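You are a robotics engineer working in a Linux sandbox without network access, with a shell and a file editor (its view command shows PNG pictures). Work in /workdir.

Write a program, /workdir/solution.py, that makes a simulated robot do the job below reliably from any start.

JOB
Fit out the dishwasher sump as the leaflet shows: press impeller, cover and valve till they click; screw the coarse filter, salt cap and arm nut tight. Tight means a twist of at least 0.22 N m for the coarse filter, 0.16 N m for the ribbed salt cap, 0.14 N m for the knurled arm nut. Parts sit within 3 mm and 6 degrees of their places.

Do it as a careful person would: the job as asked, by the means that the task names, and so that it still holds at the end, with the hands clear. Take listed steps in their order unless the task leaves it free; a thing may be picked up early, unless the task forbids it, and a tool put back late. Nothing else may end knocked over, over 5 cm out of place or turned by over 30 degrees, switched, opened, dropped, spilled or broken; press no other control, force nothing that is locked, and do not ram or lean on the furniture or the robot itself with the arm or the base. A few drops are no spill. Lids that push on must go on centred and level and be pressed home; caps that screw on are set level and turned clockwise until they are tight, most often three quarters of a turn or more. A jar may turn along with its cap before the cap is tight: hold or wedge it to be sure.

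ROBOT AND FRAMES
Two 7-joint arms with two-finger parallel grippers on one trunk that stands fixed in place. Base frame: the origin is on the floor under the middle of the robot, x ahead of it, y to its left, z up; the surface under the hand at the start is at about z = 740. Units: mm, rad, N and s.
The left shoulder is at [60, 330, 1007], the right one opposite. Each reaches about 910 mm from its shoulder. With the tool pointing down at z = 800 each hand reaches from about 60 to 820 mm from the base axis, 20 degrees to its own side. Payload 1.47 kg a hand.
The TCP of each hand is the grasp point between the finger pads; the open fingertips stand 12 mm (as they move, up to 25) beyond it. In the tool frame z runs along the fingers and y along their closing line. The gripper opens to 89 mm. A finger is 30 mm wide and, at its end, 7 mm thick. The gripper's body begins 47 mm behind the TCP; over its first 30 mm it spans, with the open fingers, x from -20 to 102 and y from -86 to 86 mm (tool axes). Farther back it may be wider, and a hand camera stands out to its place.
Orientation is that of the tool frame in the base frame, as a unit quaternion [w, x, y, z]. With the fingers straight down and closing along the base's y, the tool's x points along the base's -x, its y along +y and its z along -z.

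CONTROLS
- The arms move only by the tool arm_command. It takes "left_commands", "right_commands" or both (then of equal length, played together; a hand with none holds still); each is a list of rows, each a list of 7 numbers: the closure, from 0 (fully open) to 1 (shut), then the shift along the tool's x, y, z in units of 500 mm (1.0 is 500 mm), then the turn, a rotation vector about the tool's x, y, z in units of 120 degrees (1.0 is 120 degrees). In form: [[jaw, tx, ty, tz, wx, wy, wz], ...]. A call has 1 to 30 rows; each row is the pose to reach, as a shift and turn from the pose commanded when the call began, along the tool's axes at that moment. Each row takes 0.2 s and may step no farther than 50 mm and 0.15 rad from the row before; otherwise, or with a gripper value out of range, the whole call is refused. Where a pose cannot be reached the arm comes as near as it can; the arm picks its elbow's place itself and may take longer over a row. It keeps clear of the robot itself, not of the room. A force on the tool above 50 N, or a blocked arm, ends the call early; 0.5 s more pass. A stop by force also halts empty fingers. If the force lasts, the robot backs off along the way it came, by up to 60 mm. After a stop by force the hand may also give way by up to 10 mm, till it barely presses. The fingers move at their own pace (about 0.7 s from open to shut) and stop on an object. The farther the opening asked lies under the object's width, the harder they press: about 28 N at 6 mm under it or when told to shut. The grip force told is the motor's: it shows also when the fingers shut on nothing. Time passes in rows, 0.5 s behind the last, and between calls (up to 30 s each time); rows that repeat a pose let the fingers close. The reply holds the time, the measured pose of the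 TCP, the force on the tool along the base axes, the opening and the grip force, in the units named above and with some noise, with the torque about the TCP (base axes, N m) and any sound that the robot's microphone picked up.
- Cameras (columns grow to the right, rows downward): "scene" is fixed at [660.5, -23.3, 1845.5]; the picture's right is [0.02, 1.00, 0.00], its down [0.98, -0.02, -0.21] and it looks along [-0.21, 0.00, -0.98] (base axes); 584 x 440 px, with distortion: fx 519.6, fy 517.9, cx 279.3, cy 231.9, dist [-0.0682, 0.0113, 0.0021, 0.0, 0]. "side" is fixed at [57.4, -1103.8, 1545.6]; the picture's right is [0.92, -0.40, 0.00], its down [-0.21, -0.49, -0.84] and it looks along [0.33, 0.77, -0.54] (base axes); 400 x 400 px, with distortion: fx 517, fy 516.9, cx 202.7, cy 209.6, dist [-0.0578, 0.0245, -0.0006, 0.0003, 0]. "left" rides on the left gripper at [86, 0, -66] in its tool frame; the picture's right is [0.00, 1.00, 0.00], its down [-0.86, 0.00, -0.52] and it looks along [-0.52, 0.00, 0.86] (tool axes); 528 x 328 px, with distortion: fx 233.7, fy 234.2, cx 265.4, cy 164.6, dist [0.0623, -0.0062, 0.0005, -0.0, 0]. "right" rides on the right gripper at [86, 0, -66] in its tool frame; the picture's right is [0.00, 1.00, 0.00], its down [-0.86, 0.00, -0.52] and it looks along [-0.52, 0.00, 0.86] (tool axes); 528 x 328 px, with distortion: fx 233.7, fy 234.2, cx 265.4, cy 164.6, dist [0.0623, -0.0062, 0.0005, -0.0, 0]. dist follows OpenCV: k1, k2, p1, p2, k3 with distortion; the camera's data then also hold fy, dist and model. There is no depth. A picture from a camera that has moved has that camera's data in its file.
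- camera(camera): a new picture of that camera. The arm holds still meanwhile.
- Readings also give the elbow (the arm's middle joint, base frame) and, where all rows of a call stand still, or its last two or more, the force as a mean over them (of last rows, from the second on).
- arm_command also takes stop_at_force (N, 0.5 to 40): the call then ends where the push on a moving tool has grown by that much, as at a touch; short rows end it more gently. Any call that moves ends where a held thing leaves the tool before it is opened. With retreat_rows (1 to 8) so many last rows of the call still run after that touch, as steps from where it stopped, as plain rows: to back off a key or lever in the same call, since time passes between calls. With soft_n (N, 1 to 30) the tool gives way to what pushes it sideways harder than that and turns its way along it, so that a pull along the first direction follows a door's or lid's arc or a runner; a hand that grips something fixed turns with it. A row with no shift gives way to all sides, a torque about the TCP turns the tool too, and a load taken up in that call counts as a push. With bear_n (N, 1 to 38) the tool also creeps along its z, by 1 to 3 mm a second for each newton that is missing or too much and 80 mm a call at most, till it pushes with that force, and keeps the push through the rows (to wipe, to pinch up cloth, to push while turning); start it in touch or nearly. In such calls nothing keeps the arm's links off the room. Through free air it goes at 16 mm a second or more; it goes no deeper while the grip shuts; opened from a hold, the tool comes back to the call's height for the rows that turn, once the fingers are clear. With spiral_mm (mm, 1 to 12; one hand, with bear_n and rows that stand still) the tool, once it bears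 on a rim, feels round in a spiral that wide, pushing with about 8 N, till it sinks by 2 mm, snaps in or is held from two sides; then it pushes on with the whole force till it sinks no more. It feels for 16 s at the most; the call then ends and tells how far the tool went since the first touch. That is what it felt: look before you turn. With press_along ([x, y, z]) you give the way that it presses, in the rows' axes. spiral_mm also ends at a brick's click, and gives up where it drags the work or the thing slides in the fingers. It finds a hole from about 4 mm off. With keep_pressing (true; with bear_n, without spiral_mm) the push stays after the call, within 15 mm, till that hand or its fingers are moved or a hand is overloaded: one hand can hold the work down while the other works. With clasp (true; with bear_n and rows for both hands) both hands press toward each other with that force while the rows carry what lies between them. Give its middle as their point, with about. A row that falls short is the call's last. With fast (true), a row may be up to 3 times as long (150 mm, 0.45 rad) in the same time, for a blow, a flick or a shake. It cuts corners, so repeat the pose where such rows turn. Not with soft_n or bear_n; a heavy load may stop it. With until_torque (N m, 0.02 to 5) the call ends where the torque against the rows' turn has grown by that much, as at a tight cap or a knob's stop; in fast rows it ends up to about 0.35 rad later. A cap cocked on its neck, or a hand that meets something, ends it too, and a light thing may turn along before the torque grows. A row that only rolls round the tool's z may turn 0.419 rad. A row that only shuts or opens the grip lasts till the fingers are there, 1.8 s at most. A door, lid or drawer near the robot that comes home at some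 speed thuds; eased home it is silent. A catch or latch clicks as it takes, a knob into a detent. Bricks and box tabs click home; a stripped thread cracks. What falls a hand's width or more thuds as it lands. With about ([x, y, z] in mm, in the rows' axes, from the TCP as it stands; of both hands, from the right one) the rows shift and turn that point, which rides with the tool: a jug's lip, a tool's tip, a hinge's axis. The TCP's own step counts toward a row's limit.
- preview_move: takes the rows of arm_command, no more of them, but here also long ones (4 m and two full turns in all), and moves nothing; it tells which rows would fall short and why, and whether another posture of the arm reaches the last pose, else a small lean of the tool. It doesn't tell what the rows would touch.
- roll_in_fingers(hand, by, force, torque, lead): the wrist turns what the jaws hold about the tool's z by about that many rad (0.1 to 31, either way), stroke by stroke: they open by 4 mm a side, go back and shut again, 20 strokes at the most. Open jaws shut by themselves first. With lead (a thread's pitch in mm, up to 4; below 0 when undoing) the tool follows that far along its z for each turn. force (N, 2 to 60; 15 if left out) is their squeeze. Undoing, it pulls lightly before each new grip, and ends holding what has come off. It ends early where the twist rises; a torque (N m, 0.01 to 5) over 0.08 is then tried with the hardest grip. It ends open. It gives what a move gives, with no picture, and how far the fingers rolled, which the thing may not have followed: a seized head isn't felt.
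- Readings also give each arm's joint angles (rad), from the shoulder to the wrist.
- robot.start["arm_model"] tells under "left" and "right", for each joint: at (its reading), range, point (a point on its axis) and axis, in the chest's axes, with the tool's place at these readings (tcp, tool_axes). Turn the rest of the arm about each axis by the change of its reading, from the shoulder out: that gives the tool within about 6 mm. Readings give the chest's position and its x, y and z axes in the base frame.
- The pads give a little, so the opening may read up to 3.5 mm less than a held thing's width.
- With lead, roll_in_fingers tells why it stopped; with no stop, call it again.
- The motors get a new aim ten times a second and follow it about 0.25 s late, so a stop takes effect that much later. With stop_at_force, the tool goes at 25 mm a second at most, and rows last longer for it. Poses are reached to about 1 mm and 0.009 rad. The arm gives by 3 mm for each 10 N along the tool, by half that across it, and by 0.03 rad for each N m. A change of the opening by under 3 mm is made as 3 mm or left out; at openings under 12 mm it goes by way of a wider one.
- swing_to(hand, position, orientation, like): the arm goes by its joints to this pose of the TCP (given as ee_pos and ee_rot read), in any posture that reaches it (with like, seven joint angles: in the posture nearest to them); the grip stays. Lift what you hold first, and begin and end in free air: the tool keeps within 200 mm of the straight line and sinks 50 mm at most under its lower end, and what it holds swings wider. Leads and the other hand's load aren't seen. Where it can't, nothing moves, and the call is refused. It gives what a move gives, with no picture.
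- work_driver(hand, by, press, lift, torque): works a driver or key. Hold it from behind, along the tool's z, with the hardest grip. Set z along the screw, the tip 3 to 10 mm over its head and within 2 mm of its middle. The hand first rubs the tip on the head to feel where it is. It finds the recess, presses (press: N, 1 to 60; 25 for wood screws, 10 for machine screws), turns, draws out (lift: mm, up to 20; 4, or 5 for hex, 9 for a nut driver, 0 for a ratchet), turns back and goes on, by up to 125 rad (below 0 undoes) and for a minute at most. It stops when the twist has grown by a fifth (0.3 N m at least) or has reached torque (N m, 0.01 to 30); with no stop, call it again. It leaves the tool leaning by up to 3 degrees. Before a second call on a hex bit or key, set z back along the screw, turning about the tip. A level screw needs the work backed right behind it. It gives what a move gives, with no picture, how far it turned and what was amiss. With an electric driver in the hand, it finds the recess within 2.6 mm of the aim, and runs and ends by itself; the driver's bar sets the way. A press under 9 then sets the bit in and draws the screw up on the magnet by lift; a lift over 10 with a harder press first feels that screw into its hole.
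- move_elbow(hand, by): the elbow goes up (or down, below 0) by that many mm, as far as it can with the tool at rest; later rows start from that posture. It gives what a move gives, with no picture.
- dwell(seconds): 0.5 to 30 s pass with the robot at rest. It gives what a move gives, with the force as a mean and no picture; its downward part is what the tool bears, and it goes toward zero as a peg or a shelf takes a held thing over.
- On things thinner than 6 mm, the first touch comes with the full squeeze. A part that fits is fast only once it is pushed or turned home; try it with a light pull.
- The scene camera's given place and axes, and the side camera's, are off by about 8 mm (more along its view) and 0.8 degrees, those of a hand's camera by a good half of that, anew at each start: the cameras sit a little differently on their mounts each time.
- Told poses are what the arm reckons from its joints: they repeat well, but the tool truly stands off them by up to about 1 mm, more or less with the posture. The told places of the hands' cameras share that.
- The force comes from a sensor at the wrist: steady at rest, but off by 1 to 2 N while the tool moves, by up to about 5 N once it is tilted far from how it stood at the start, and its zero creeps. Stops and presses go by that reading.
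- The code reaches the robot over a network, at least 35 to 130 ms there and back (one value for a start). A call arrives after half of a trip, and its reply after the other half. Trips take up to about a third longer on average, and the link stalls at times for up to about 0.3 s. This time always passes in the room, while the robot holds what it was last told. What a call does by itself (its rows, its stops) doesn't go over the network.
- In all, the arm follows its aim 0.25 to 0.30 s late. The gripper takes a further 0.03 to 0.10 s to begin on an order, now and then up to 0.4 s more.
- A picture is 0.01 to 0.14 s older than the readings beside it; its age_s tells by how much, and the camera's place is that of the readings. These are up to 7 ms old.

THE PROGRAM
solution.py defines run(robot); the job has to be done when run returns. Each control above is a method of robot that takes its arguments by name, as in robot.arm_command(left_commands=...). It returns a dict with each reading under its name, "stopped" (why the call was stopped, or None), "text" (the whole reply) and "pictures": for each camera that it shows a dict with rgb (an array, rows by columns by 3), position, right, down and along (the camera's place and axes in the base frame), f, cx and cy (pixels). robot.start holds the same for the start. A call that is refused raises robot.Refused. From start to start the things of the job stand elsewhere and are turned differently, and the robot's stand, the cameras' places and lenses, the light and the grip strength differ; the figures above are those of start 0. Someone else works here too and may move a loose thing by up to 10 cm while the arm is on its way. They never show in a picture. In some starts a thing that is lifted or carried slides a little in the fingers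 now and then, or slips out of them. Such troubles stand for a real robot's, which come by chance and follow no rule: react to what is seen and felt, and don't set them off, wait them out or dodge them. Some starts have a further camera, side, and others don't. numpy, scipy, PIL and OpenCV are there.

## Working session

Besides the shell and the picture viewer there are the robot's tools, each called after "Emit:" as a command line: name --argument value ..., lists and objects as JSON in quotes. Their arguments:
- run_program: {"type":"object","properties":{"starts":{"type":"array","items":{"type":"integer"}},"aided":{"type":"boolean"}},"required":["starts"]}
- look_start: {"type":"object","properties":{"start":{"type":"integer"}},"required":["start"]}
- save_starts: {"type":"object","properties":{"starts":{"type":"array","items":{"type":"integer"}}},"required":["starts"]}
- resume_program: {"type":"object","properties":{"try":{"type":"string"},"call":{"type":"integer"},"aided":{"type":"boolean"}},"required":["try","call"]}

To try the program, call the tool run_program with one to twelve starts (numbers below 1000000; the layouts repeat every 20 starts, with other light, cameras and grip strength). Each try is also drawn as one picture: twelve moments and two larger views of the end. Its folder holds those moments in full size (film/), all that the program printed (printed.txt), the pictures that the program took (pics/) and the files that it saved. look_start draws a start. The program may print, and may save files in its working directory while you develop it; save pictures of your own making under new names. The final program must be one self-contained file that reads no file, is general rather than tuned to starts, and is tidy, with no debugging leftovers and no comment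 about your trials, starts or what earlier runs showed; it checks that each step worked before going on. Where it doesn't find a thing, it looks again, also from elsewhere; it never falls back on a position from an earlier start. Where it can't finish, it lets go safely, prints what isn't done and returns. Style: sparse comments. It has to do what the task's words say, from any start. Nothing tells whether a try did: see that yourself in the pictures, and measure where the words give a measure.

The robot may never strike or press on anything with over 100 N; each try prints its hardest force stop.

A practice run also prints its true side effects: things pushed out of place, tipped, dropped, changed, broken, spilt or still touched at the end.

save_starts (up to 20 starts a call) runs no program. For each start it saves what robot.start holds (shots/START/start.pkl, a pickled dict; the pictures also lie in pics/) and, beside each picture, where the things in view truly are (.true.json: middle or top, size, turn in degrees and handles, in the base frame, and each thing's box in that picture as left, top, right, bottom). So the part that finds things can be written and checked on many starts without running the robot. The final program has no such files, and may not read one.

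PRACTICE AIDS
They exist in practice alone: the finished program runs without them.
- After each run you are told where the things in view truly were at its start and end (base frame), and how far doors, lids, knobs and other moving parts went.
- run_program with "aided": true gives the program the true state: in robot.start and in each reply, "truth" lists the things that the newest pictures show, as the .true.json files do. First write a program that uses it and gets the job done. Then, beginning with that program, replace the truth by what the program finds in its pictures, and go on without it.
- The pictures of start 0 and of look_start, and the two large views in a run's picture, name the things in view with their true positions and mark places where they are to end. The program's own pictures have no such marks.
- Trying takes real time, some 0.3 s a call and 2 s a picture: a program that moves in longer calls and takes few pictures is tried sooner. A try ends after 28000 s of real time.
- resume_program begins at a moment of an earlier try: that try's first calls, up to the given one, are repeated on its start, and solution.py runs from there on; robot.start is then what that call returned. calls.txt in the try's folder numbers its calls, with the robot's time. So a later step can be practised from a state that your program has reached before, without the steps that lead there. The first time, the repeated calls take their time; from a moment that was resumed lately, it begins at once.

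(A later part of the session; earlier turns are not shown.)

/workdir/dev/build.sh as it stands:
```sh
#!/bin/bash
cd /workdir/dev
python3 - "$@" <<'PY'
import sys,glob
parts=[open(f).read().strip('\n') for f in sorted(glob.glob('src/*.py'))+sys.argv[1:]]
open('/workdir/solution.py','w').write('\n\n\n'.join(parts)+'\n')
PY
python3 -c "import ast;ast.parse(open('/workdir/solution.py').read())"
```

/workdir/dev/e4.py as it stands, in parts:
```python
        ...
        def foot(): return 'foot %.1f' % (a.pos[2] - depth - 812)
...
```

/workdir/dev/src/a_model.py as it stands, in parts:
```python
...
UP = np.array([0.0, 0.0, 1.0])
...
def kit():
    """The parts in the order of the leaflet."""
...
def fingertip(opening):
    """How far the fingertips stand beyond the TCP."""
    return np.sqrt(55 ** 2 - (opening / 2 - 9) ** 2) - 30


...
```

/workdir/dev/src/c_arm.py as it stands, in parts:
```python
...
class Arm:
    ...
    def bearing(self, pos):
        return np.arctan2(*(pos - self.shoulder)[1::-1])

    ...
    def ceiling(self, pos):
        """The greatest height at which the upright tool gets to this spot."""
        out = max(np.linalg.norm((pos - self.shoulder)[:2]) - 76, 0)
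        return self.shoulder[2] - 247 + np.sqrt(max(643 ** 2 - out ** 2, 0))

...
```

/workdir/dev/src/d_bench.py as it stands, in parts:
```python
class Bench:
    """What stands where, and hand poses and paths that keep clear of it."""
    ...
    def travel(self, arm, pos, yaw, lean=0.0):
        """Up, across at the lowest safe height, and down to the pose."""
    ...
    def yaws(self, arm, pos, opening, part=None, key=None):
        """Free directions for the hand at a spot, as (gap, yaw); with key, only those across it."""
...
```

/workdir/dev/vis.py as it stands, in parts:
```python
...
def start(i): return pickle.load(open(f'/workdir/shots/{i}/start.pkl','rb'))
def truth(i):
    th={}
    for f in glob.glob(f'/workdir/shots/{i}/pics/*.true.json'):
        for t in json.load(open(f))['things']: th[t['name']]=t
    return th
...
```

```bash
cd /workdir/dev; cat vis.py model_fit.py mont.py; ls /workdir /workdir/runs /workdir/runs/007_start14 | head -150
```

```text
import numpy as np, cv2, pickle, json, glob
def project(pic, P):
    P=np.asarray(P,float); d=P-pic['position']
    z=d@pic['along']; x=d@pic['right']/z; y=d@pic['down']/z
    k1,k2,p1,p2,k3=pic['dist']; r2=x*x+y*y
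    g=1+k1*r2+k2*r2*r2+k3*r2**3
    xd=x*g+2*p1*x*y+p2*(r2+2*x*x); yd=y*g+p1*(r2+2*y*y)+2*p2*x*y
    u=np.stack([pic['f']*xd+pic['cx'],pic['fy']*yd+pic['cy']],-1)
    u[(z<=1)|(r2>3)]=-1000
    return u
def ortho(pic,x0,x1,y0,y1,z,s):
    xs=np.arange(x1,x0,-1/s); ys=np.arange(y1,y0,-1/s)
    X,Y=np.meshgrid(xs,ys,indexing='ij')
    u=project(pic,np.stack([X,Y,np.full_like(X,z)],-1)).astype(np.float32)
    return cv2.remap(pic['rgb'],u[...,0],u[...,1],cv2.INTER_CUBIC)
def start(i): return pickle.load(open(f'/workdir/shots/{i}/start.pkl','rb'))
def truth(i):
    th={}
    for f in glob.glob(f'/workdir/shots/{i}/pics/*.true.json'):
        for t in json.load(open(f))['things']: th[t['name']]=t
    return th
def ray(pic,u):
    u=np.asarray(u,float).reshape(-1,1,2)
    K=np.array([[pic['f'],0,pic['cx']],[0,pic['fy'],pic['cy']],[0,0,1]])
    n=cv2.undistortPoints(u,K,np.array(pic['dist'],float)).reshape(-1,2)
    d=n[:,:1]*pic['right']+n[:,1:]*pic['down']+pic['along']
    return d/np.linalg.norm(d,axis=1,keepdims=True)
def tri(obs):
    A=np.zeros((3,3));b=np.zeros(3)
    for pic,u in obs:
        d=ray(pic,u)[0];M=np.eye(3)-np.outer(d,d);A+=M;b+=M@pic['position']
    return np.linalg.solve(A,b)
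def P(run,n): return pickle.load(open(glob.glob(f'/workdir/runs/{run}_*')[0]+f'/{n}.pkl','rb'))
from vis import *
from scipy.optimize import least_squares
from scipy.spatial.transform import Rotation as Rot
from scipy.ndimage import gaussian_filter1d
import os,sys
def corr(pic,m):
    R=np.array([pic['right'],pic['down'],pic['along']]).T
    R2=R@Rot.from_rotvec(m[3:6]/100).as_matrix()
    q=dict(pic); q['position']=pic['position']+R@m[:3]; q['right'],q['down'],q['along']=R2.T
    return q
def circ(c,r,z,n=48):
    a=np.arange(n)*2*np.pi/n
    return np.c_[c[0]+r*np.cos(a),c[1]+r*np.sin(a),np.full(n,z)],np.c_[-np.sin(a),np.cos(a),0*a]
def line(a,b,n=20):
    a,b=np.array(a,float),np.array(b,float);t=(np.arange(n)+.5)/n
    return a+t[:,None]*(b-a),np.tile((b-a)/np.linalg.norm(b-a),(n,1))
def edges(pic,Pt,T,w):
    u=project(pic,Pt);d=project(pic,Pt+T*.5)-u;n=np.c_[d[:,1],-d[:,0]];n/=np.linalg.norm(n,axis=1,keepdims=True)+1e-9
    t=np.arange(-w-2,w+2.01,.5);S=(u[:,None]+t[None,:,None]*n[:,None]).astype(np.float32)
    pr=cv2.remap(pic['rgb'].astype(np.float32),S[...,0],S[...,1],cv2.INTER_CUBIC)
    g=np.linalg.norm(gaussian_filter1d(pr,1.0,axis=1,order=1),axis=2)*2
    pk=np.zeros_like(g);pk[:,4:-4]=np.where((g[:,4:-4]>=g[:,3:-5])&(g[:,4:-4]>g[:,5:-3]),np.sqrt(g[:,4:-4]),0)*np.exp(-.5*(t[4:-4]/w)**2*2)
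    k=np.clip(pk.argmax(1),1,len(t)-2);i=np.arange(len(u));a,b,c=g[i,k-1],g[i,k],g[i,k+1]
    off=t[k]+.25*(a-c)/np.minimum(a-2*b+c,-1e-6)
    H,W=pic['rgb'].shape[:2]
    ok=(b>6)&(pk.max(1)>0)&(u[:,0]>5)&(u[:,0]<W-5)&(u[:,1]>5)&(u[:,1]<H-5)&~((u[:,1]>222)&(np.abs(np.abs(u[:,0]-265)-125-(u[:,1]-230)*.35)<35+(u[:,1]-230)*.3))
    return u+off[:,None]*n,n,ok
def fit(pics,curves,par,free,ws=(6,4,3,2,2),m=np.zeros(6),fixm=False,sel=None):
    x=np.r_[m,[par[k] for k in free]].astype(float)
    def unpack(x): p=dict(par);p.update(zip(free,x[6:]));return p
    for w in ws:
        cs=curves(unpack(x));Pt=np.vstack([c[0] for c in cs]);T=np.vstack([c[1] for c in cs])
        obs=[edges(corr(p,x[:6]),Pt,T,w) for p in pics]
        obs=[(e,n,ok&(np.linalg.norm(Pt-p['position'],axis=1)<330)) for (e,n,ok),p in zip(obs,pics)]
        def res(x):
            Pt=np.vstack([c[0] for c in curves(unpack(x))])
            return np.concatenate([((project(corr(p,x[:6]),Pt[ok])-e[ok])*n[ok]).sum(1) for p,(e,n,ok) in zip(pics,obs)]+[(x[:6]-m)*(100 if fixm else .01)])
        r=least_squares(res,x,loss='cauchy',f_scale=w/6,max_nfev=15);x=r.x
        print(w,np.median(np.abs(r.fun)).round(3),x[:6].round(2))
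    return x[:6],unpack(x)
def draw(pic,m,cs,sc=3):
    im=cv2.resize(pic['rgb'][...,::-1],None,fx=sc,fy=sc,interpolation=cv2.INTER_CUBIC)
    for Pt,T in cs:
        for u in project(corr(pic,m),Pt): cv2.circle(im,tuple(int(round(v)) for v in (u+.5)*sc-.5),1,(0,0,255),-1)
    return im
if __name__=='__main__':
    names=[os.path.basename(f)[:-4] for f in glob.glob('/workdir/runs/004_start14/R_*.pkl')]
    pics=[P('004',n) for n in names]
    par=dict(z=762,sr=28,si=22,br=16,bi=7,wr=13,wi=7,cr=27,nr=15,ox=0,oy=0)
    def cv(p):
        o=np.array([p['ox'],p['oy']])
        return [circ(o+(453,-165),p['sr'],p['z']+4),circ(o+(453,-165),p['si'],p['z']+4),circ(o+(538,-165),p['br'],p['z']+7),circ(o+(538,-165),p['bi'],p['z']+7),circ(o+(538,-245),p['wr'],p['z']+4),circ(o+(538,-245),p['wi'],p['z']+4),circ(o+(453,-255),p['cr'],p['z']+19),circ(o+(613,-205),p['nr'],p['z']+18)]
    m,p=fit(pics,cv,par,[],ws=(9,6,4))
    m,p=fit(pics,cv,par,[k for k in par if k!='z'],ws=(3,2,2),m=m)
    print({k:round(float(v),2) for k,v in p.items()})
    np.save('m14R.npy',m)
    pics=[corr(P('004',n),m) for n in ['R_housing_0','R_housing_1','R_well_1','R_sump_2']]
    h0,h1,w1,s2=pics
    def T(n,a,b,c=None,d=None):
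        o=[(h0,np.array(a)/1.5),(h1,(np.array(b)-[792,0])/1.5)]
        if c: o.append((w1,(np.array(c)-[0,492])/1.5))
        if d: o.append((s2,(np.array(d)-[792,492])/1.5))
        print(n,(tri(o)-[538,35,0]).round(1))
    T('shaft',(492,125),(1053,190),(401,745),(1044,792))
    T('well',(495,124),(1051,190),(400,744),(1041,791))
    T('valve',(481,216),(1148,186),(514,738),(1016,690))
    T('sump',(352,162),(1109,290),(439,851),(1195,746))
    T('tower',(424,358),(1251,309),(709,926),(992,561))
    T('salt',(347,356),(1315,319))
    T('c1',(568,43),(976,133),(319,680))
    T('c2',(497,375),(1413,136))
    T('rim1',(429,56),(1015,243),(340,801),(1119,835))
    T('rim2',(421,250),(1191,243),(550,803),(1094,635))
    T('rim3',(297,249),(1188,338),(527,902),(1299,636))
import pickle,cv2,numpy as np,sys
def load(n):
    if n.endswith('.png'): return cv2.imread(n)
    return pickle.load(open(n if n.endswith('.pkl') else n+'.pkl','rb'))['rgb'][...,::-1].copy()
def mont(names,out,cols=3,crop=None,sc=2,gamma=1.0):
    ims=[]
    for n in names:
        im=load(n) if isinstance(n,str) else n
        if crop: im=im[crop[1]:crop[3],crop[0]:crop[2]]
        im=cv2.resize(im,None,fx=sc,fy=sc,interpolation=cv2.INTER_CUBIC)
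        if gamma!=1: im=(255*(im/255.)**gamma).astype(np.uint8)
        if isinstance(n,str): cv2.putText(im,n.split('/')[-1],(4,14),0,0.5,(0,255,255),1)
        ims.append(im)
    while len(ims)%cols: ims.append(np.zeros_like(ims[0]))
    cv2.imwrite(out,np.vstack([np.hstack(ims[k:k+cols]) for k in range(0,len(ims),cols)]))
/workdir:
dev
pics
runs
shots
solution.py
start0

/workdir/runs:
002_start4
003_start0
004_start14
005_start14
006_start14
007_start14

/workdir/runs/007_start14:
bearing_ring_after.pkl
bearing_ring_down.pkl
bearing_ring_hover.pkl
bearing_ring_lift.pkl
bearing_ring_look.pkl
calls.txt
check_valve_after.pkl
check_valve_down.pkl
check_valve_hover.pkl
check_valve_lift.pkl
check_valve_look.pkl
check_valve_pull.pkl
coarse_filter_after.pkl
coarse_filter_down.pkl
coarse_filter_hover.pkl
coarse_filter_lift.pkl
coarse_filter_look.pkl
coarse_filter_tight.pkl
film
film.png
flat_filter_after.pkl
flat_filter_down.pkl
flat_filter_hover.pkl
flat_filter_lift.pkl
flat_filter_look.pkl
knurled_arm_nut_after.pkl
knurled_arm_nut_down.pkl
knurled_arm_nut_hover.pkl
knurled_arm_nut_lift.pkl
knurled_arm_nut_look.pkl
knurled_arm_nut_tight.pkl
log.txt
micro_filter_after.pkl
micro_filter_down.pkl
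micro_filter_hover.pkl
micro_filter_lift.pkl
micro_filter_look.pkl
pics
printed.txt
pump_cover_after.pkl
pump_cover_down.pkl
pump_cover_hover.pkl
pump_cover_lift.pkl
pump_cover_look.pkl
pump_cover_pull.pkl
pump_impeller_after.pkl
pump_impeller_down.pkl
pump_impeller_hover.pkl
pump_impeller_lift.pkl
pump_impeller_look.pkl
pump_impeller_pull.pkl
ribbed_salt_cap_after.pkl
ribbed_salt_cap_down.pkl
ribbed_salt_cap_hover.pkl
ribbed_salt_cap_lift.pkl
ribbed_salt_cap_look.pkl
ribbed_salt_cap_tight.pkl
seal_ring_after.pkl
seal_ring_down.pkl
seal_ring_hover.pkl
seal_ring_lift.pkl
seal_ring_look.pkl
short_spray_arm_after.pkl
short_spray_arm_down.pkl
short_spray_arm_hover.pkl
short_spray_arm_lift.pkl
short_spray_arm_look.pkl
solution.py
thrust_washer_after.pkl
thrust_washer_down.pkl
thrust_washer_hover.pkl
thrust_washer_lift.pkl
thrust_washer_look.pkl
```

```bash
cd /workdir; cat runs/007_start14/log.txt | cut -c1-200; cat runs/007_start14/printed.txt | head -30
```

```text
9  [-197.4  265.   167.1] F [ 0.4  0.1 -0.1] Tz 0.01 w 88.8 0.0 
[-0.019 -0.684  0.108  2.592  0.066  1.227 -0.953] [ 0.04  -0.682  0.054  2.59   0.037  1.232 -0.925]
== check valve
     TRUE look [-75. 370.] foot -50.0 -90.0 0
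23 settled in 2.9 err [0.1  0.2  0.26] [-74.9 370.2  -5.8] F [ 0.3  0.5 -0.2] Tz 0.01 w 36.8 0.0 
24 grip [-75.8 370.6  -5.6] F [ 0.3  0.3 -0.3] Tz 0.01 w 22.4 28.3 
     TRUE lift [-75. 370.] foot -30.0 -90.0 0
     TRUE hover [53. 31.] foot 18.0 -97.0 1
33 settled in 2.0 [53.  30.2 46.2] F [ 0.1 -0.1  0. ] Tz 0.0 w 22.4 27.7 
34 bear foot -6.9 [52.7 30.2 37. ] F [ 0.7 -0.3  0.2] Tz 0.01 w 22.4 27.8 
36 bear foot -14.6 [53.2 30.  29.3] F [0.3 0.  4.4] Tz 0.02 w 22.4 27.9 
38 bear foot -14.6 [53.2 30.1 29.3] F [0.3 0.1 4.5] Tz 0.02 w 22.4 27.5 
     TRUE down [53. 30.] foot -15.0 -97.0 0
39 press foot -14.7 [53.5 29.8 29.2] F [-2.   2.3 10.8] Tz 0.02 w 22.4 28.0 
41 press foot -14.8 [53.6 29.8 29.1] F [-5.4  3.2 16. ] Tz 0.02 w 22.4 28.4 
42 press foot -14.9 [53.6 29.8 29. ] F [-7.1  5.2 20.7] Tz 0.02 w 22.4 28.0 
43 press foot -15.8 [53.2 29.9 28.1] F [-9.6  5.4 24.1] Tz 0.03 w 22.4 28.4 ['heard: snap']
46 unload foot -15.8 [53.1 30.  28.1] F [ 2.6 -1.5  1.8] Tz 0.02 w 22.4 27.7 
48 pull foot -15.8 [53.1 30.  28.1] F [ 5.1 -2.8 -3.1] Tz 0.04 w 22.4 28.2 
     TRUE pull [53. 30.] foot -16.0 -97.0 0
52 open [52.6 30.3 27.6] F [0.  0.  0.3] Tz 0.01 w 33.2 0.1 
     TRUE after [53. 30.] foot -16.0 -97.0 0
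== pump impeller
     TRUE look [ 90. 370.] foot -50.0 -90.0 0
66 settled in 4.8 err [ 0.    0.4  -0.23] [ 90.  370.4  -9.8] F [0.  0.1 0.1] Tz 0.02 w 26.4 0.0 
67 grip [ 90.1 370.4  -9.7] F [0.  0.1 0.2] Tz 0.02 w 12.0 27.8 
     TRUE lift [ 90. 371.] foot -30.0 -90.0 0
     TRUE hover [51. 90.] foot 26.0 -89.0 0
74 settled in 1.9 [51.2 90.  50.8] F [0.6 0.2 0. ] Tz 0.01 w 12.0 28.0 
76 bear foot -0.3 [51.8 89.7 40.1] F [0.5 0.1 0.3] Tz 0.01 w 12.0 27.8 
78 bear foot -5.9 [51.4 90.  34.5] F [-1.1  0.7  3.8] Tz 0.02 w 12.0 28.1 
80 bear foot -5.9 [51.5 90.  34.5] F [-1.4  0.8  4.1] Tz 0.01 w 12.0 27.3 
     TRUE down [51. 90.] foot -6.0 -88.0 0
81 press foot -5.9 [51.5 90.  34.5] F [-4.9  2.3 10.8] Tz 0.01 w 12.0 27.9 
82 press foot -6.0 [51.5 90.  34.4] F [-7.4  3.4 15.8] Tz 0.01 w 12.0 27.5 
84 press foot -6.1 [51.6 90.  34.3] F [-10.    4.4  20.7] Tz 0.02 w 12.0 27.6 
85 press foot -7.3 [51.9 89.5 33.1] F [-10.4   4.4  24.1] Tz -0.01 w 11.6 27.9 
86 press foot -7.3 [51.9 89.6 33.1] F [-13.8   6.   30.1] Tz 0.04 w 11.6 28.2 
88 press foot -7.4 [52.  89.5 33. ] F [-16.1   8.2  34.8] Tz 0.14 w 11.6 28.1 
90 unload foot -7.2 [51.3 89.6 33.2] F [ 1.1 -1.1  0.7] Tz 0.0 w 11.6 27.8 
92 pull foot -4.1 [51.5 89.7 36.3] F [0.1 0.4 0.1] Tz 0.01 w 11.6 28.2 
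     TRUE pull [51. 90.] foot -3.0 -84.0 1
96 open [51.4 89.4 33.2] F [ 0.6 -0.3  1.2] Tz 0.01 w 22.8 0.0 
     TRUE after [51. 90.] foot -6.0 -83.0 0
== micro filter
     TRUE look [-75. 200.] foot -50.0 -90.0 0
108 settled in 4.8 err [ 0.5  -0.2   0.57] [-74.5 199.8  11. ] F [0.2 0.1 0. ] Tz 0.01 w 70.4 0.0 
109 grip [-74.5 199.8  11.1] F [0.3 0.1 0.1] Tz 0.02 w 57.2 27.6 
     TRUE lift [-75. 201.] foot -30.0 -90.0 0
     TRUE hover [-33.  64.] foot 17.0 -89.0 0
118 settled in 4.9 [-32.8  63.5  62.3] F [0.6 0.  0.1] Tz 0.01 w 57.2 27.9 
120 bear foot -7.9 [-33.7  63.9  52.5] F [0.4 0.  0.3] Tz 0.02 w 57.2 28.2 
122 bear foot -16.8 [-33.5  64.   43.6] F [ 0.7 -0.1  0.4] Tz 0.01 w 57.2 28.4 
124 bear foot -25.6 [-33.   63.9  34.8] F [0.6 0.  0. ] Tz 0.01 w 57.2 27.7 
126 bear foot -33.5 [-32.3  63.5  26.9] F [ 0.4 -0.3  3.6] Tz 0.01 w 57.2 27.9 
127 bear foot -33.5 [-32.2  63.5  26.9] F [ 0.4 -0.3  3.6] Tz 0.0 w 57.2 28.3 
     TRUE down [-33.  64.] foot -34.0 -89.0 0
130 open [-33.5  64.2  26.9] F [0.3 0.3 0.6] Tz -0.01 w 67.2 0.2 
     TRUE after [-34.  65.] foot -34.0 -89.0 0
== pump cover
     TRUE look [  5. 370.] foot -50.0 -90.0 0
140 settled in 1.9 err [-0.2   0.   -0.11] [  4.8 370.  -19.8] F [ 0.5 -0.1  0. ] Tz 0.02 w 67.2 0.0 
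141 grip [  4.7 370.  -19.7] F [ 0.4 -0.1  0.3] Tz 0.01 w 51.2 28.2 
     TRUE lift [  4. 370.] foot -30.0 -90.0 0
     TRUE hover [50. 89.] foot 35.0 -45.0 0
151 settled in 4.8 [50.9 90.  50.1] F [0.6 0.  0. ] Tz 0.02 w 50.8 27.7 
153 bear foot 8.9 [51.3 90.4 39.2] F [0.7 0.1 0. ] Tz 0.02 w 50.8 27.5 
154 bear foot 1.1 [51.9 90.  31.4] F [-1.2  0.5  4.9] Tz 0.02 w 50.8 28.1 
156 bear foot 1.1 [51.7 89.9 31.4] F [-0.1 -0.2  4.4] Tz 0.01 w 50.8 28.1 
     TRUE down [51. 90.] foot 1.0 -45.0 0
158 press foot 1.0 [51.9 89.9 31.3] F [-2.9  1.9 10.8] Tz 0.02 w 51.2 27.6 
159 press foot 0.9 [52.  89.9 31.2] F [-5.6  3.  16.1] Tz 0.02 w 51.2 27.6 
160 press foot 0.1 [51.4 90.3 30.4] F [-9.9  5.3 20.9] Tz 0.03 w 50.8 27.8 ['heard: snap']
162 unload foot 0.1 [51.4 90.2 30.4] F [-0.9  0.7  2.4] Tz 0.07 w 50.8 28.0 
165 pull foot 0.1 [51.5 90.2 30.4] F [ 1.3 -0.6 -4.6] Tz 0.08 w 50.8 28.0 
     TRUE pull [51. 90.] foot 0.0 -45.0 0
169 open [51.2 89.3 30. ] F [0.7 0.4 0. ] Tz 0.0 w 62.0 0.1 
     TRUE after [51. 90.] foot 0.0 -46.0 0
== seal ring
     TRUE look [ -85. -200.] foot -50.0 -90.0 0
181 settled in 1.9 err [ 0.    0.2  -0.11] [ -85.  -199.8  -27.7] F [ 0.1  0.  -0.2] Tz 0.0 w 70.0 0.2 
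182 grip [ -85.1 -199.9  -27.7] F [ 0.2 -0.3 -0.3] Tz 0.0 w 54.8 1.4 
     TRUE lift [ -84. -200.] foot -43.0 -90.0 0
     TRUE hover [ -84. -200.] foot -50.0 -90.0 0
191 settled in 4.8 [-45.4 -92.   42.3] F [ 0.  -0.3 -0.5] Tz -0.01 w 54.0 0.1 
193 bear foot 9.9 [-45.9 -92.3  32.3] F [-0.1 -0.2 -0.3] Tz -0.01 w 54.0 0.0 
194 bear foot -0.1 [-45.7 -91.6  22.3] F [-0.4 -0.3  2.2] Tz -0.05 w 54.0 0.4 
196 bear foot -0.1 [-45.7 -91.6  22.3] F [-1.9 -1.1  3.8] Tz -0.01 w 54.0 0.6 
     TRUE down [ -84. -200.] foot -50.0 -90.0 0
198 open [-46.2 -92.2  21.1] F [ 0.1 -0.2  0. ] Tz -0.01 w 66.0 0.0 
     TRUE after [ -84. -200.] foot -50.0 -90.0 0
== flat filter
     TRUE look [ 60. 245.] foot -42.0 -90.0 0
214 settled in 4.8 err [ 0.   -0.9  -0.14] [ 60.  244.1 -18.4] F [0.9 0.2 0.2] Tz 0.0 w 80.8 0.0 
216 grip [ 59.9 243.9 -18.2] F [0.5 0.2 1.1] Tz 0.01 w 66.8 27.7 
     TRUE lift [ 59. 246.] foot -22.0 -90.0 0
     TRUE hover [-33.  66.] foot 26.0 -89.0 1
225 settled in 4.8 [-33.   64.5  34.3] F [ 0.5  0.5 -0.5] Tz 0.03 w 66.8 28.0 
227 bear foot 9.8 [-32.3  63.3  33.5] F [-0.3  0.   3.3] Tz -0.01 w 66.8 28.6 
     TRUE down [-32.  65.] foot 6.0 -89.0 4
229 open [-32.7  63.7  33.6] F [ 0.4  0.4 -0.1] Tz 0.01 w 76.8 0.1 
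     TRUE after [-33.  64.] foot 0.0 -89.0 3
== ribbed salt cap
     TRUE look [ -85. -290.] foot -50.0 -90.0 0
244 settled in 4.8 err [ 0.    1.1  -0.87] [ -85.  -288.9  -22.9] F [ 0.1 -0.1 -0.7] Tz -0.01 w 68.8 0.1 
245 grip [ -85.  -288.9  -22.8] F [ 0.  -0.3 -0.3] Tz -0.01 w 54.0 27.7 
     TRUE lift [ -85. -290.] foot -29.0 -90.0 0
     TRUE hover [-45. -92.] foot 37.0 24.0 0
257 settled in 4.8 [-46.2 -92.2  48.4] F [ 0.2 -0.2 -0.9] Tz -0.01 w 54.0 28.2 
258 bear foot 10.1 [-45.9 -91.9  38.1] F [-0.5 -0.4  1.3] Tz -0.01 w 54.0 27.9 
260 bear foot 10.1 [-45.9 -91.9  38.1] F [-1.7 -1.1  3.6] Tz 0.0 w 54.0 28.2 
     TRUE down [-45. -92.] foot 11.0 24.0 0
262 turn 2.17 foot 9.8 [-45.6 -91.5  37.8] F [-1.4 -1.   3.9] Tz 0.03 w 54.0 28.1 
265 turn 1.37 foot 9.5 [-45.  -91.4  37.5] F [0.  1.  2.9] Tz 0.02 w 54.0 28.4 
267 turn 0.57 foot 9.1 [-44.7 -91.7  37.1] F [ 0.  -0.4  4.6] Tz 0.03 w 54.0 27.6 
269 turn -0.24 foot 8.6 [-44.9 -92.1  36.6] F [-2.8 -3.   6.1] Tz 0.01 w 54.0 28.4 
271 turn -1.04 foot 8.2 [-45.2 -92.5  36.2] F [-1.8 -2.4  5.2] Tz 0.02 w 54.0 27.2 
273 turn -1.84 foot 7.9 [-45.6 -92.6  35.9] F [-0.6 -2.1  3. ] Tz 0.02 w 54.0 27.8 
286 regrip [-45.4 -92.   35.8] F [ 0.2 -0.1 -0.6] Tz -0.01 w 54.0 27.3 
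288 turn 0.50 foot 7.4 [-45.3 -92.   35.4] F [-2.4 -1.7  4.9] Tz 0.03 w 54.0 28.3 
291 turn -0.30 foot 7.2 [-45.3 -91.9  35.2] F [-2.1 -1.4  4.7] Tz 0.03 w 54.0 28.1 
293 turn -1.10 foot 6.8 [-45.3 -92.1  34.8] F [-1.9 -1.6  4.7] Tz 0.03 w 54.0 28.0 
295 turn -1.89 foot 6.1 [-45.4 -92.2  34.1] F [-1.9 -1.9  5.1] Tz 0.03 w 54.0 27.8 
311 regrip [-45.8 -93.   33.6] F [ 2.4 -1.3 -0.7] Tz 0.02 w 54.4 28.1 
313 turn 0.44 foot 5.1 [-46.1 -92.5  33.1] F [-2.1 -1.9  5.6] Tz 0.03 w 54.4 28.3 
315 turn -0.36 foot 4.9 [-46.3 -91.6  32.9] F [-1.   0.1  4.5] Tz 0.03 w 54.4 28.0 
317 turn -1.16 foot 4.4 [-45.7 -91.   32.4] F [0.4 0.9 4.1] Tz 0.02 w 54.4 28.1 
320 turn -1.97 foot 3.9 [-45.  -91.1  31.9] F [1.5 0.1 5.5] Tz 0.03 w 54.4 28.0 
     TRUE tight [-45. -92.] foot 5.0 102.0 0
322 open [-45.  -91.1  31.8] F [ 0.2  0.1 -0.5] Tz -0.01 w 64.4 0.0 
     TRUE after [-45. -92.] foot 6.0 102.0 0
== coarse filter
     TRUE look [-75. 290.] foot -50.0 -90.0 0
342 settled in 4.8 err [-0.7   0.6  -0.05] [-75.7 290.6  17.8] F [ 0.4  0.3 -0.2] Tz 0.01 w 23.6 0.1 
344 grip [-75.7 290.5  17.8] F [ 0.4  0.3 -0.2] Tz 0.0 w 10.0 28.5 
     TRUE lift [-75. 291.] foot -30.0 -90.0 0
     TRUE hover [-33.  64.] foot 30.0 110.0 0
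355 settled in 1.0 [-33.   64.1  82. ] F [ 0.5  0.5 -0.2] Tz 0.01 w 10.0 28.1 
356 bear foot 4.2 [-32.7  63.9  72.1] F [0.3 0.1 0. ] Tz 0.01 w 10.0 28.0 
358 bear foot -5.7 [-33.2  64.4  62.2] F [ 0.6 -0.1 -0.6] Tz 0.0 w 10.0 28.0 
360 bear foot -16.6 [-32.7  64.   51.3] F [ 0.5  0.4 -0.3] Tz 0.01 w 10.0 28.1 
362 bear foot -21.5 [-32.9  64.1  46.4] F [-1.6  1.4  3.9] Tz 0.01 w 10.0 28.0 
363 bear foot -21.5 [-32.9  64.1  46.4] F [-1.6  1.4  4. ] Tz 0.0 w 10.0 28.0 
     TRUE down [-33.  64.] foot -21.0 110.0 0
366 turn 1.13 foot -22.2 [-32.9  64.1  45.7] F [-2.1  1.9  5.9] Tz 0.05 w 10.0 27.3 
368 turn 0.33 foot -22.7 [-32.9  64.2  45.2] F [-2.2  1.7  5.8] Tz 0.06 w 10.0 28.0 
370 turn -0.47 foot -23.0 [-33.   64.3  44.9] F [-1.   1.1  4.4] Tz 0.05 w 10.0 27.7 
372 turn -1.08 foot -23.4 [-32.9  64.3  44.5] F [0.3 0.5 0.5] Tz -0.23 w 10.0 27.9 ['stopped in row 7 (left hand): the torque grew by the amount asked; the commanded pose is now the measured one']
     TRUE tight [-33.  64.] foot -23.0 -62.0 0
374 open [-33.   64.3  43.6] F [0.6 0.2 0.1] Tz 0.02 w 20.0 0.0 
     TRUE after [-33.  64.] foot -23.0 -62.0 0
== bearing ring
     TRUE look [   0. -200.] foot -50.0 -90.0 0
390 settled in 4.8 err [-0.1   0.2   0.75] [-1.000e-01 -1.998e+02 -2.370e+01] F [ 0.1  0.1 -0.9] Tz -0.01 w 46.4 0.0 
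390 grip [-1.000e-01 -1.998e+02 -2.370e+01] F [ 0.1  0.1 -0.7] Tz -0.01 w 32.0 28.3 
     TRUE lift [   0. -200.] foot -30.0 -90.0 0
     TRUE hover [ 12. -30.] foot 89.0 -90.0 0
400 settled in 4.8 [ 12.  -30.   99.9] F [ 0.1  0.1 -0.7] Tz -0.01 w 32.0 27.6 
402 bear foot 62.4 [ 12. -30.  88.] F [ 0.2  0.4 -0.6] Tz -0.01 w 32.0 27.5 
404 bear foot 51.3 [ 11.9 -30.   76.9] F [ 0.   0.1 -0.7] Tz -0.01 w 32.0 27.9 
406 bear foot 38.9 [ 12.  -30.2  64.5] F [ 0.2  0.1 -0.7] Tz -0.01 w 32.0 27.9 
407 bear foot 34.8 [ 12.8 -29.3  60.4] F [-2.6 -1.3  5. ] Tz 0.01 w 32.0 27.6 
409 bear foot 34.8 [ 12.7 -29.4  60.4] F [-0.6  0.4  3.9] Tz 0.01 w 32.0 27.7 
     TRUE down [ 13. -29.] foot 34.0 -90.0 0
411 open [ 12.3 -30.1  59.4] F [ 0.   0.1 -0.6] Tz 0.0 w 41.6 0.1 
     TRUE after [ 12. -30.] foot 34.0 -90.0 0
== short spray arm
     TRUE look [   0. -375.] foot -50.0 0.0 0
426 settled in 4.8 err [-0.3  -0.1   0.13] [-3.000e-01 -3.751e+02 -2.370e+01] F [ 0.2  0.4 -0.3] Tz 0.0 w 55.6 0.0 
427 grip [-2.000e-01 -3.751e+02 -2.370e+01] F [ 0.1  0.2 -0.3] Tz -0.01 w 42.0 28.1 
     TRUE lift [   1. -375.] foot -30.0 0.0 0
     TRUE hover [ 12. -31.] foot 91.0 -90.0 0
438 settled in 4.8 [ 12.2 -30.5 100.9] F [ 0.   0.4 -1.1] Tz 0.0 w 42.0 27.9 
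440 bear foot 63.1 [ 12.2 -29.8  89.3] F [ 0.   0.4 -0.9] Tz -0.01 w 42.0 27.7 
442 bear foot 51.9 [ 11.8 -30.2  78.1] F [ 0.1  0.6 -1.1] Tz -0.01 w 42.0 28.3 
444 bear foot 41.2 [ 12.3 -30.1  67.4] F [0.1 0.3 1.6] Tz 0.0 w 42.0 28.2 
445 bear foot 41.1 [ 12.4 -30.   67.3] F [-0.4  0.1  3.3] Tz 0.0 w 42.0 28.0 
     TRUE down [ 12. -30.] foot 40.0 -90.0 0
448 open [ 12.3 -30.1  67.3] F [-0.1  0.4 -0.4] Tz 0.0 w 52.4 0.1 
     TRUE after [ 12. -30.] foot 41.0 -90.0 0
== thrust washer
     TRUE look [   0. -280.] foot -50.0 -90.0 0
461 settled in 5.0 err [ 0.   -0.2   0.35] [   0.  -280.2  -24. ] F [-0.3  0.2 -0.6] Tz -0.01 w 40.4 0.0 
462 grip [   0.  -280.2  -24. ] F [-0.2  0.3 -0.6] Tz -0.01 w 26.0 28.3 
     TRUE lift [   0. -280.] foot -31.0 -90.0 0
     TRUE hover [ 11. -29.] foot 91.0 -95.0 0
472 settled in 4.8 [ 11.4 -29.9 100.5] F [-0.2  0.3 -0.8] Tz -0.01 w 26.0 27.6 
474 bear foot 63.2 [ 11.3 -30.3  88.9] F [-0.2  0.5 -0.5] Tz -0.01 w 26.0 28.1 
476 bear foot 55.3 [ 11.8 -30.5  81. ] F [-1.1 -0.5  4.4] Tz 0.0 w 26.0 27.9 
478 bear foot 55.2 [ 12.2 -30.1  80.9] F [-1.1 -0.5  4.4] Tz 0.0 w 26.0 27.1 
     TRUE down [ 12. -30.] foot 55.0 -95.0 1
480 open [ 11.7 -30.6  80.9] F [ 0.1  0.2 -0.5] Tz -0.01 w 35.6 0.0 
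     TRUE after [ 12. -30.] foot 55.0 -95.0 0
== knurled arm nut
     TRUE look [  75. -240.] foot -50.0 -90.0 0
490 settled in 1.9 err [ 0.    0.1  -0.12] [  75.  -239.9  -20.4] F [-0.2  0.5 -0.6] Tz -0.01 w 42.8 0.1 
491 grip [  74.9 -239.9  -20.4] F [ 0.1  0.4 -0.7] Tz -0.01 w 30.0 28.1 
     TRUE lift [  75. -240.] foot -30.0 -90.0 0
     TRUE hover [ 12. -30.] foot 91.0 -171.0 0
504 settled in 1.0 [ 12.2 -30.1 104.3] F [ 0.   0.4 -0.8] Tz -0.01 w 30.0 27.6 
506 bear foot 67.3 [ 12.4 -29.9  97. ] F [-1.7 -0.7  4.3] Tz -0.01 w 30.0 27.8 
508 bear foot 67.3 [ 12.4 -29.9  97. ] F [-1.2 -0.4  2.9] Tz -0.01 w 30.0 28.0 
     TRUE down [ 12. -30.] foot 67.0 -171.0 0
510 turn 2.20 foot 67.1 [ 12.5 -29.8  96.8] F [-1.9 -1.4  4.6] Tz 0.02 w 30.0 28.0 
512 turn 1.40 foot 67.0 [ 12.5 -29.8  96.7] F [-2.3 -1.5  4.9] Tz 0.02 w 30.0 28.1 
514 turn 0.60 foot 66.8 [ 12.5 -29.9  96.5] F [-2.1 -0.7  4.8] Tz 0.02 w 30.0 28.3 
516 turn -0.20 foot 66.5 [ 12.3 -29.8  96.2] F [-2.  -1.   4.5] Tz -0.01 w 30.0 27.6 
518 turn -1.00 foot 66.3 [ 12.2 -29.8  96. ] F [-2.5 -1.3  6.1] Tz 0.01 w 30.0 28.0 
521 turn -1.80 foot 66.2 [ 12.2 -29.8  95.9] F [-1.6 -0.9  3.9] Tz 0.02 w 30.0 27.9 
536 regrip [ 12.1 -29.9  94.7] F [-0.4  0.4 -0.5] Tz -0.01 w 29.6 27.4 
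538 turn 0.54 foot 64.8 [ 11.9 -29.8  94.5] F [-2.8 -1.4  5.1] Tz 0.02 w 29.6 28.6 
540 turn -0.26 foot 64.7 [ 11.9 -29.6  94.4] F [-3.1  0.3  4.6] Tz 0.0 w 29.6 27.9 
542 turn -1.06 foot 64.5 [ 12.2 -29.5  94.2] F [-2.8  0.4  3.7] Tz -0.04 w 30.0 27.6 
545 turn -1.87 foot 64.3 [ 12.4 -29.5  94. ] F [-2.8 -1.2  4.9] Tz 0.01 w 29.6 27.9 
560 regrip [ 12.2 -30.5  94.1] F [-1.5  0.3 -0.3] Tz -0.01 w 29.6 28.1 
562 turn 0.47 foot 64.4 [ 11.9 -30.2  94.1] F [-4.6 -1.1  5.5] Tz 0.02 w 29.6 27.8 
564 turn -0.33 foot 64.3 [ 11.8 -29.6  94. ] F [-1.9  1.1  4.4] Tz 0.01 w 29.6 27.4 
567 turn -1.13 foot 64.2 [ 12.2 -29.2  93.9] F [-2.3  0.5  5.8] Tz 0.01 w 29.6 28.1 
569 turn -1.93 foot 63.7 [ 12.7 -29.2  93.4] F [-0.8  1.8  5. ] Tz 0.01 w 29.6 28.4 
     TRUE tight [ 12. -30.] foot 65.0 -92.0 0
571 open [ 12.7 -31.1  91.3] F [ 0.1  0.4 -0.8] Tz -0.02 w 38.8 0.0 
     TRUE after [ 12. -30.] foot 65.0 -92.0 0
```

View /workdir/runs/007_start14/film.png

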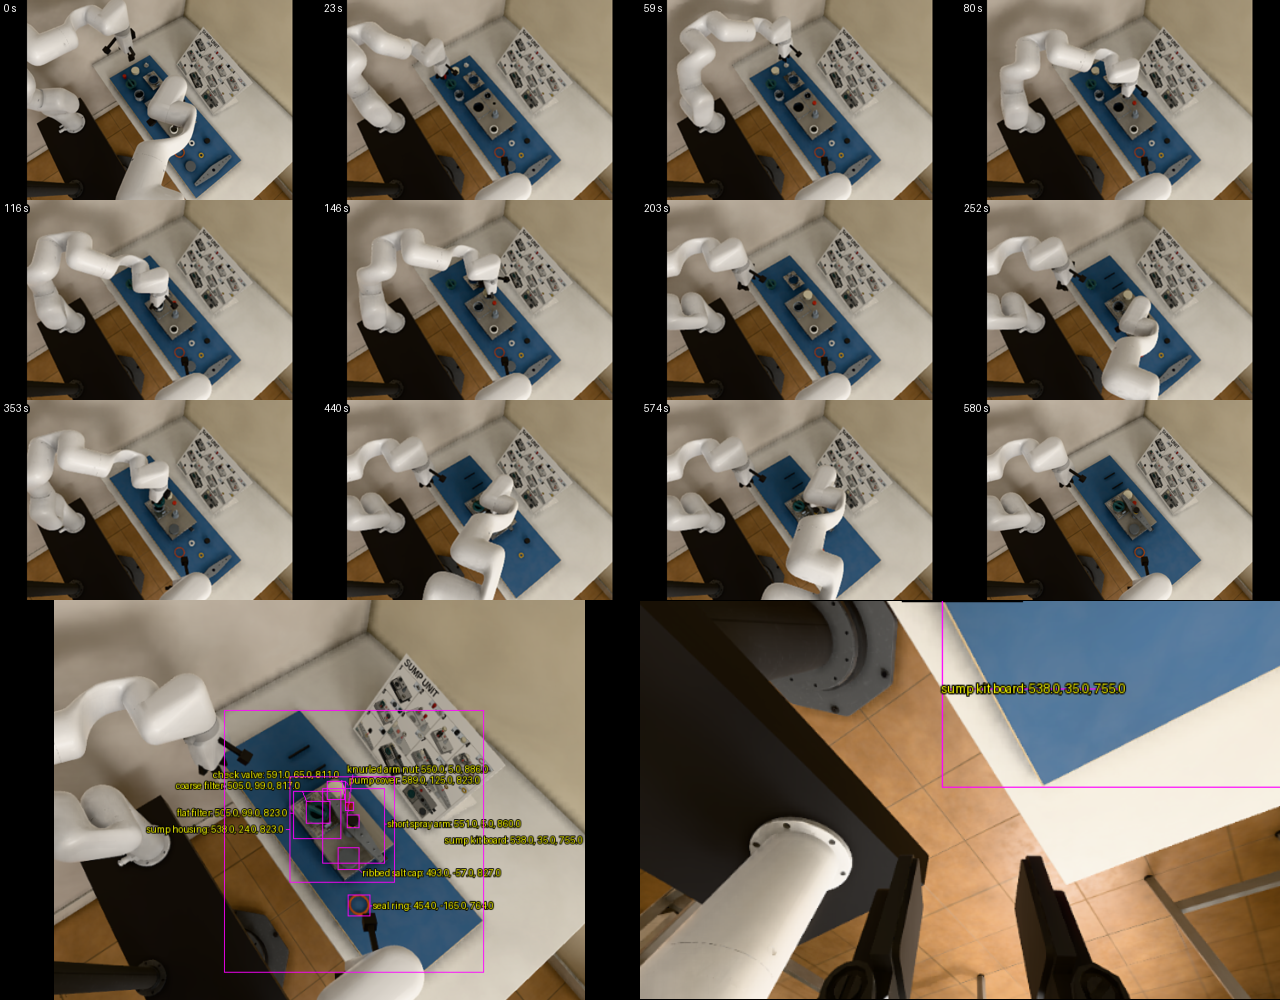

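```bash
cd /workdir/dev; cat > dbg.py <<'EOF'
import pickle
LOG = open('log.txt', 'w')
def log(*a): print(*a, file=LOG, flush=True)
SKIP = ('ee_', 'wrist_force', 'torque:', 'grip_width', 'finger_force', 'joint angles', 'elbow:', 'chest', 'joints allow', 'hardest', 'stops so far', 'time:', 'mean force')
def extra(reply): return [l[:260] for l in reply['text'].split('\n') if not any(k in l[:30] for k in SKIP)]
def info(a, tag=''):
    log('%.0f' % a.reply['time'], tag, (a.pos - BENCH.deck).round(1), 'F', a.force, 'Tz', a.torque[2], 'w', a.opening, a.squeeze, extra(a.reply) or '')
def see(a, name, part=None):
    out = a.robot.camera(camera=a.side)
    pic = dict(out['pictures'][a.side]); pic['truth'] = out['truth']; pic['opening'] = a.opening
    pickle.dump(pic, open(name.replace(' ', '_') + '.pkl', 'wb'))
    for t in out['truth']:
        if part and t['name'] == part.name:
            log('     TRUE', name, (np.array(t['centre']) - BENCH.deck)[:2], 'foot', t['foot_top_z'][0] - 812, t['yaw'], t['tilt'])
            return t
def best(arm, opts): return max(opts, key=lambda o: min(o[0], 10) - abs(o[1] - arm.yaw))[1]
def within_reach(a, pos):
    pos = pos.copy()
    while a.ceiling(pos) < pos[2]:
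        pos[:2] -= 5 * np.array([np.cos(a.bearing(pos)), np.sin(a.bearing(pos))])
    return pos
def setup(robot):
    global BENCH
    L, R = Arm(robot, 'left'), Arm(robot, 'right')
    parts = kit(); b = BENCH = Bench(parts)
    T = {t['name']: t for t in robot.start['truth']}
    b.deck = np.array(T['sump housing']['centre']) + [0, 11, -11]; b.board = b.deck - 50 * UP
    rel = dict(zip([p.name for p in parts], [(-75,370),(90,370),(-75,200),(5,370),(-85,-200),(60,245),(-85,-290),(-75,290),(0,-200),(0,-375),(0,-280),(75,-240)]))
    for p in parts:
        p.foot = b.board + np.r_[rel[p.name], 8 * (p.name == 'flat filter')]
        p.yaw = np.pi / 2 * (p.name == 'short spray arm')
    return L, R, parts, b
def park(a): BENCH.travel(a, BENCH.board + [0, a.sign * 335., 195], a.sign * np.pi / 2)
EOF
cat > e5.py <<'EOF'
def run(robot):
    L, R, parts, b = setup(robot)
    park(L); info(L, 'park'); log(L.joints, L.reply['left_elbow'])
    for a in (R, L):
        for k, (h, turn) in enumerate(((150, -1), (115, 1))):
            pos = within_reach(a, b.deck + h * UP)
            b.travel(a, pos, a.bearing(pos) + turn * a.sign * np.pi / 2); info(a, 'view'); see(a, f'{a.side}_h{k}')
        park(a); info(a, 'park'); see(a, f'{a.side}_kit')
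    pic = robot.camera(camera='scene')['pictures']['scene']; pickle.dump(dict(pic), open('scene.pkl', 'wb'))
    for a in (L, R):
        for p in parts:
            if (p.foot[1] > b.deck[1]) != (a is L): continue
            wide = p.width + 14
            gp = p.foot + (p.grip + fingertip(p.width)) * UP
            yaw = best(a, b.yaws(a, gp, wide, p, p.yaw if p.keyed else None))
            a.jaw = 1 - wide / 89
            b.travel(a, p.foot + (p.height + 70) * UP, yaw); info(a, p.name); log(a.joints, a.reply[a.side + '_elbow'])
            see(a, p.name + '_look', p)
        park(a)
EOF
./build.sh dbg.py e5.py; cat > /tmp/lay.py <<'EOF'
import sys; sys.path.insert(0,'/workdir/dev')
from vis import *
for i in range(20):
    t=truth(i); s=start(i); print(i,t['sump housing']['centre'],list(s['pictures']),s['left_joint angles'][6],s['right_joint angles'][6],s['left_ee_pos'],s['right_ee_pos'])
EOF
python3 /tmp/lay.py
```

```text
0 [538.0, -76.0, 823.0] ['scene', 'right', 'left', 'side'] -2.637 -2.618 [404.3, 225.5, 1045.5] [447.3, -118.6, 1044.5]
1 [588.0, -26.0, 823.0] ['scene', 'right', 'left', 'side'] -2.632 -2.442 [394.5, 241.7, 1060.9] [388.6, -48.1, 1064.0]
2 [638.0, -26.0, 823.0] ['scene', 'right', 'left', 'side'] -2.651 -2.443 [398.5, 235.5, 1060.0] [374.9, -114.3, 1073.1]
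3 [638.0, -76.0, 823.0] ['scene', 'right', 'left', 'side'] -2.646 -2.466 [410.2, 214.8, 1073.8] [378.3, -101.7, 1061.3]
4 [638.0, -126.0, 823.0] ['scene', 'right', 'left', 'side'] -2.567 -2.407 [362.9, 147.1, 1129.0] [359.9, -154.3, 1126.9]
5 [538.0, -126.0, 823.0] ['scene', 'right', 'left', 'side'] -2.604 -2.585 [359.2, 156.0, 1086.0] [443.4, -134.1, 1037.8]
6 [538.0, -126.0, 823.0] ['scene', 'right', 'left', 'side'] -2.628 -2.44 [355.8, 165.0, 1098.8] [375.1, -112.2, 1073.9]
7 [588.0, -26.0, 823.0] ['scene', 'right', 'left', 'side'] -2.621 -2.445 [404.1, 227.3, 1061.4] [388.2, -49.0, 1048.3]
8 [538.0, -76.0, 823.0] ['scene', 'right', 'left', 'side'] -2.735 -2.47 [388.4, 251.3, 1077.8] [385.1, -70.9, 1104.2]
9 [488.0, -26.0, 823.0] ['scene', 'right', 'left', 'side'] 2.663 -2.464 [475.3, 420.1, 1095.6] [386.4, -66.1, 1080.5]
10 [588.0, -76.0, 823.0] ['scene', 'right', 'left', 'side'] -2.637 -2.471 [400.4, 231.6, 1086.3] [384.8, -73.8, 1065.8]
11 [538.0, -26.0, 823.0] ['scene', 'right', 'left', 'side'] -2.632 -2.435 [392.6, 245.9, 1053.7] [389.3, -44.7, 1076.8]
12 [588.0, -26.0, 823.0] ['scene', 'right', 'left', 'side'] 2.848 -2.602 [472.0, 377.1, 1056.2] [444.0, -130.7, 1057.0]
13 [538.0, -26.0, 823.0] ['scene', 'right', 'left', 'side'] -2.77 -2.436 [425.6, 315.9, 1028.7] [376.7, -107.1, 1086.4]
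14 [538.0, 24.0, 823.0] ['scene', 'right', 'left', 'side'] 2.908 -2.503 [490.0, 357.0, 1040.4] [461.4, -36.5, 1026.5]
15 [538.0, -126.0, 823.0] ['scene', 'right', 'left', 'side'] -2.789 -2.442 [410.6, 213.6, 1031.5] [360.8, -153.6, 1091.1]
16 [538.0, -76.0, 823.0] ['scene', 'right', 'left', 'side'] -2.669 -2.443 [391.2, 247.3, 1111.1] [368.7, -131.9, 1084.9]
17 [438.0, -126.0, 823.0] ['scene', 'right', 'left', 'side'] -2.69 -2.436 [424.2, 185.4, 1029.3] [423.9, -185.7, 1082.6]
18 [488.0, 24.0, 823.0] ['scene', 'right', 'left', 'side'] 2.639 -2.442 [399.4, 353.3, 1056.5] [496.1, -4.8, 1052.4]
19 [488.0, 24.0, 823.0] ['scene', 'right', 'left', 'side'] -2.512 -2.461 [414.3, 322.3, 1043.3] [386.4, -64.2, 1113.5]
```

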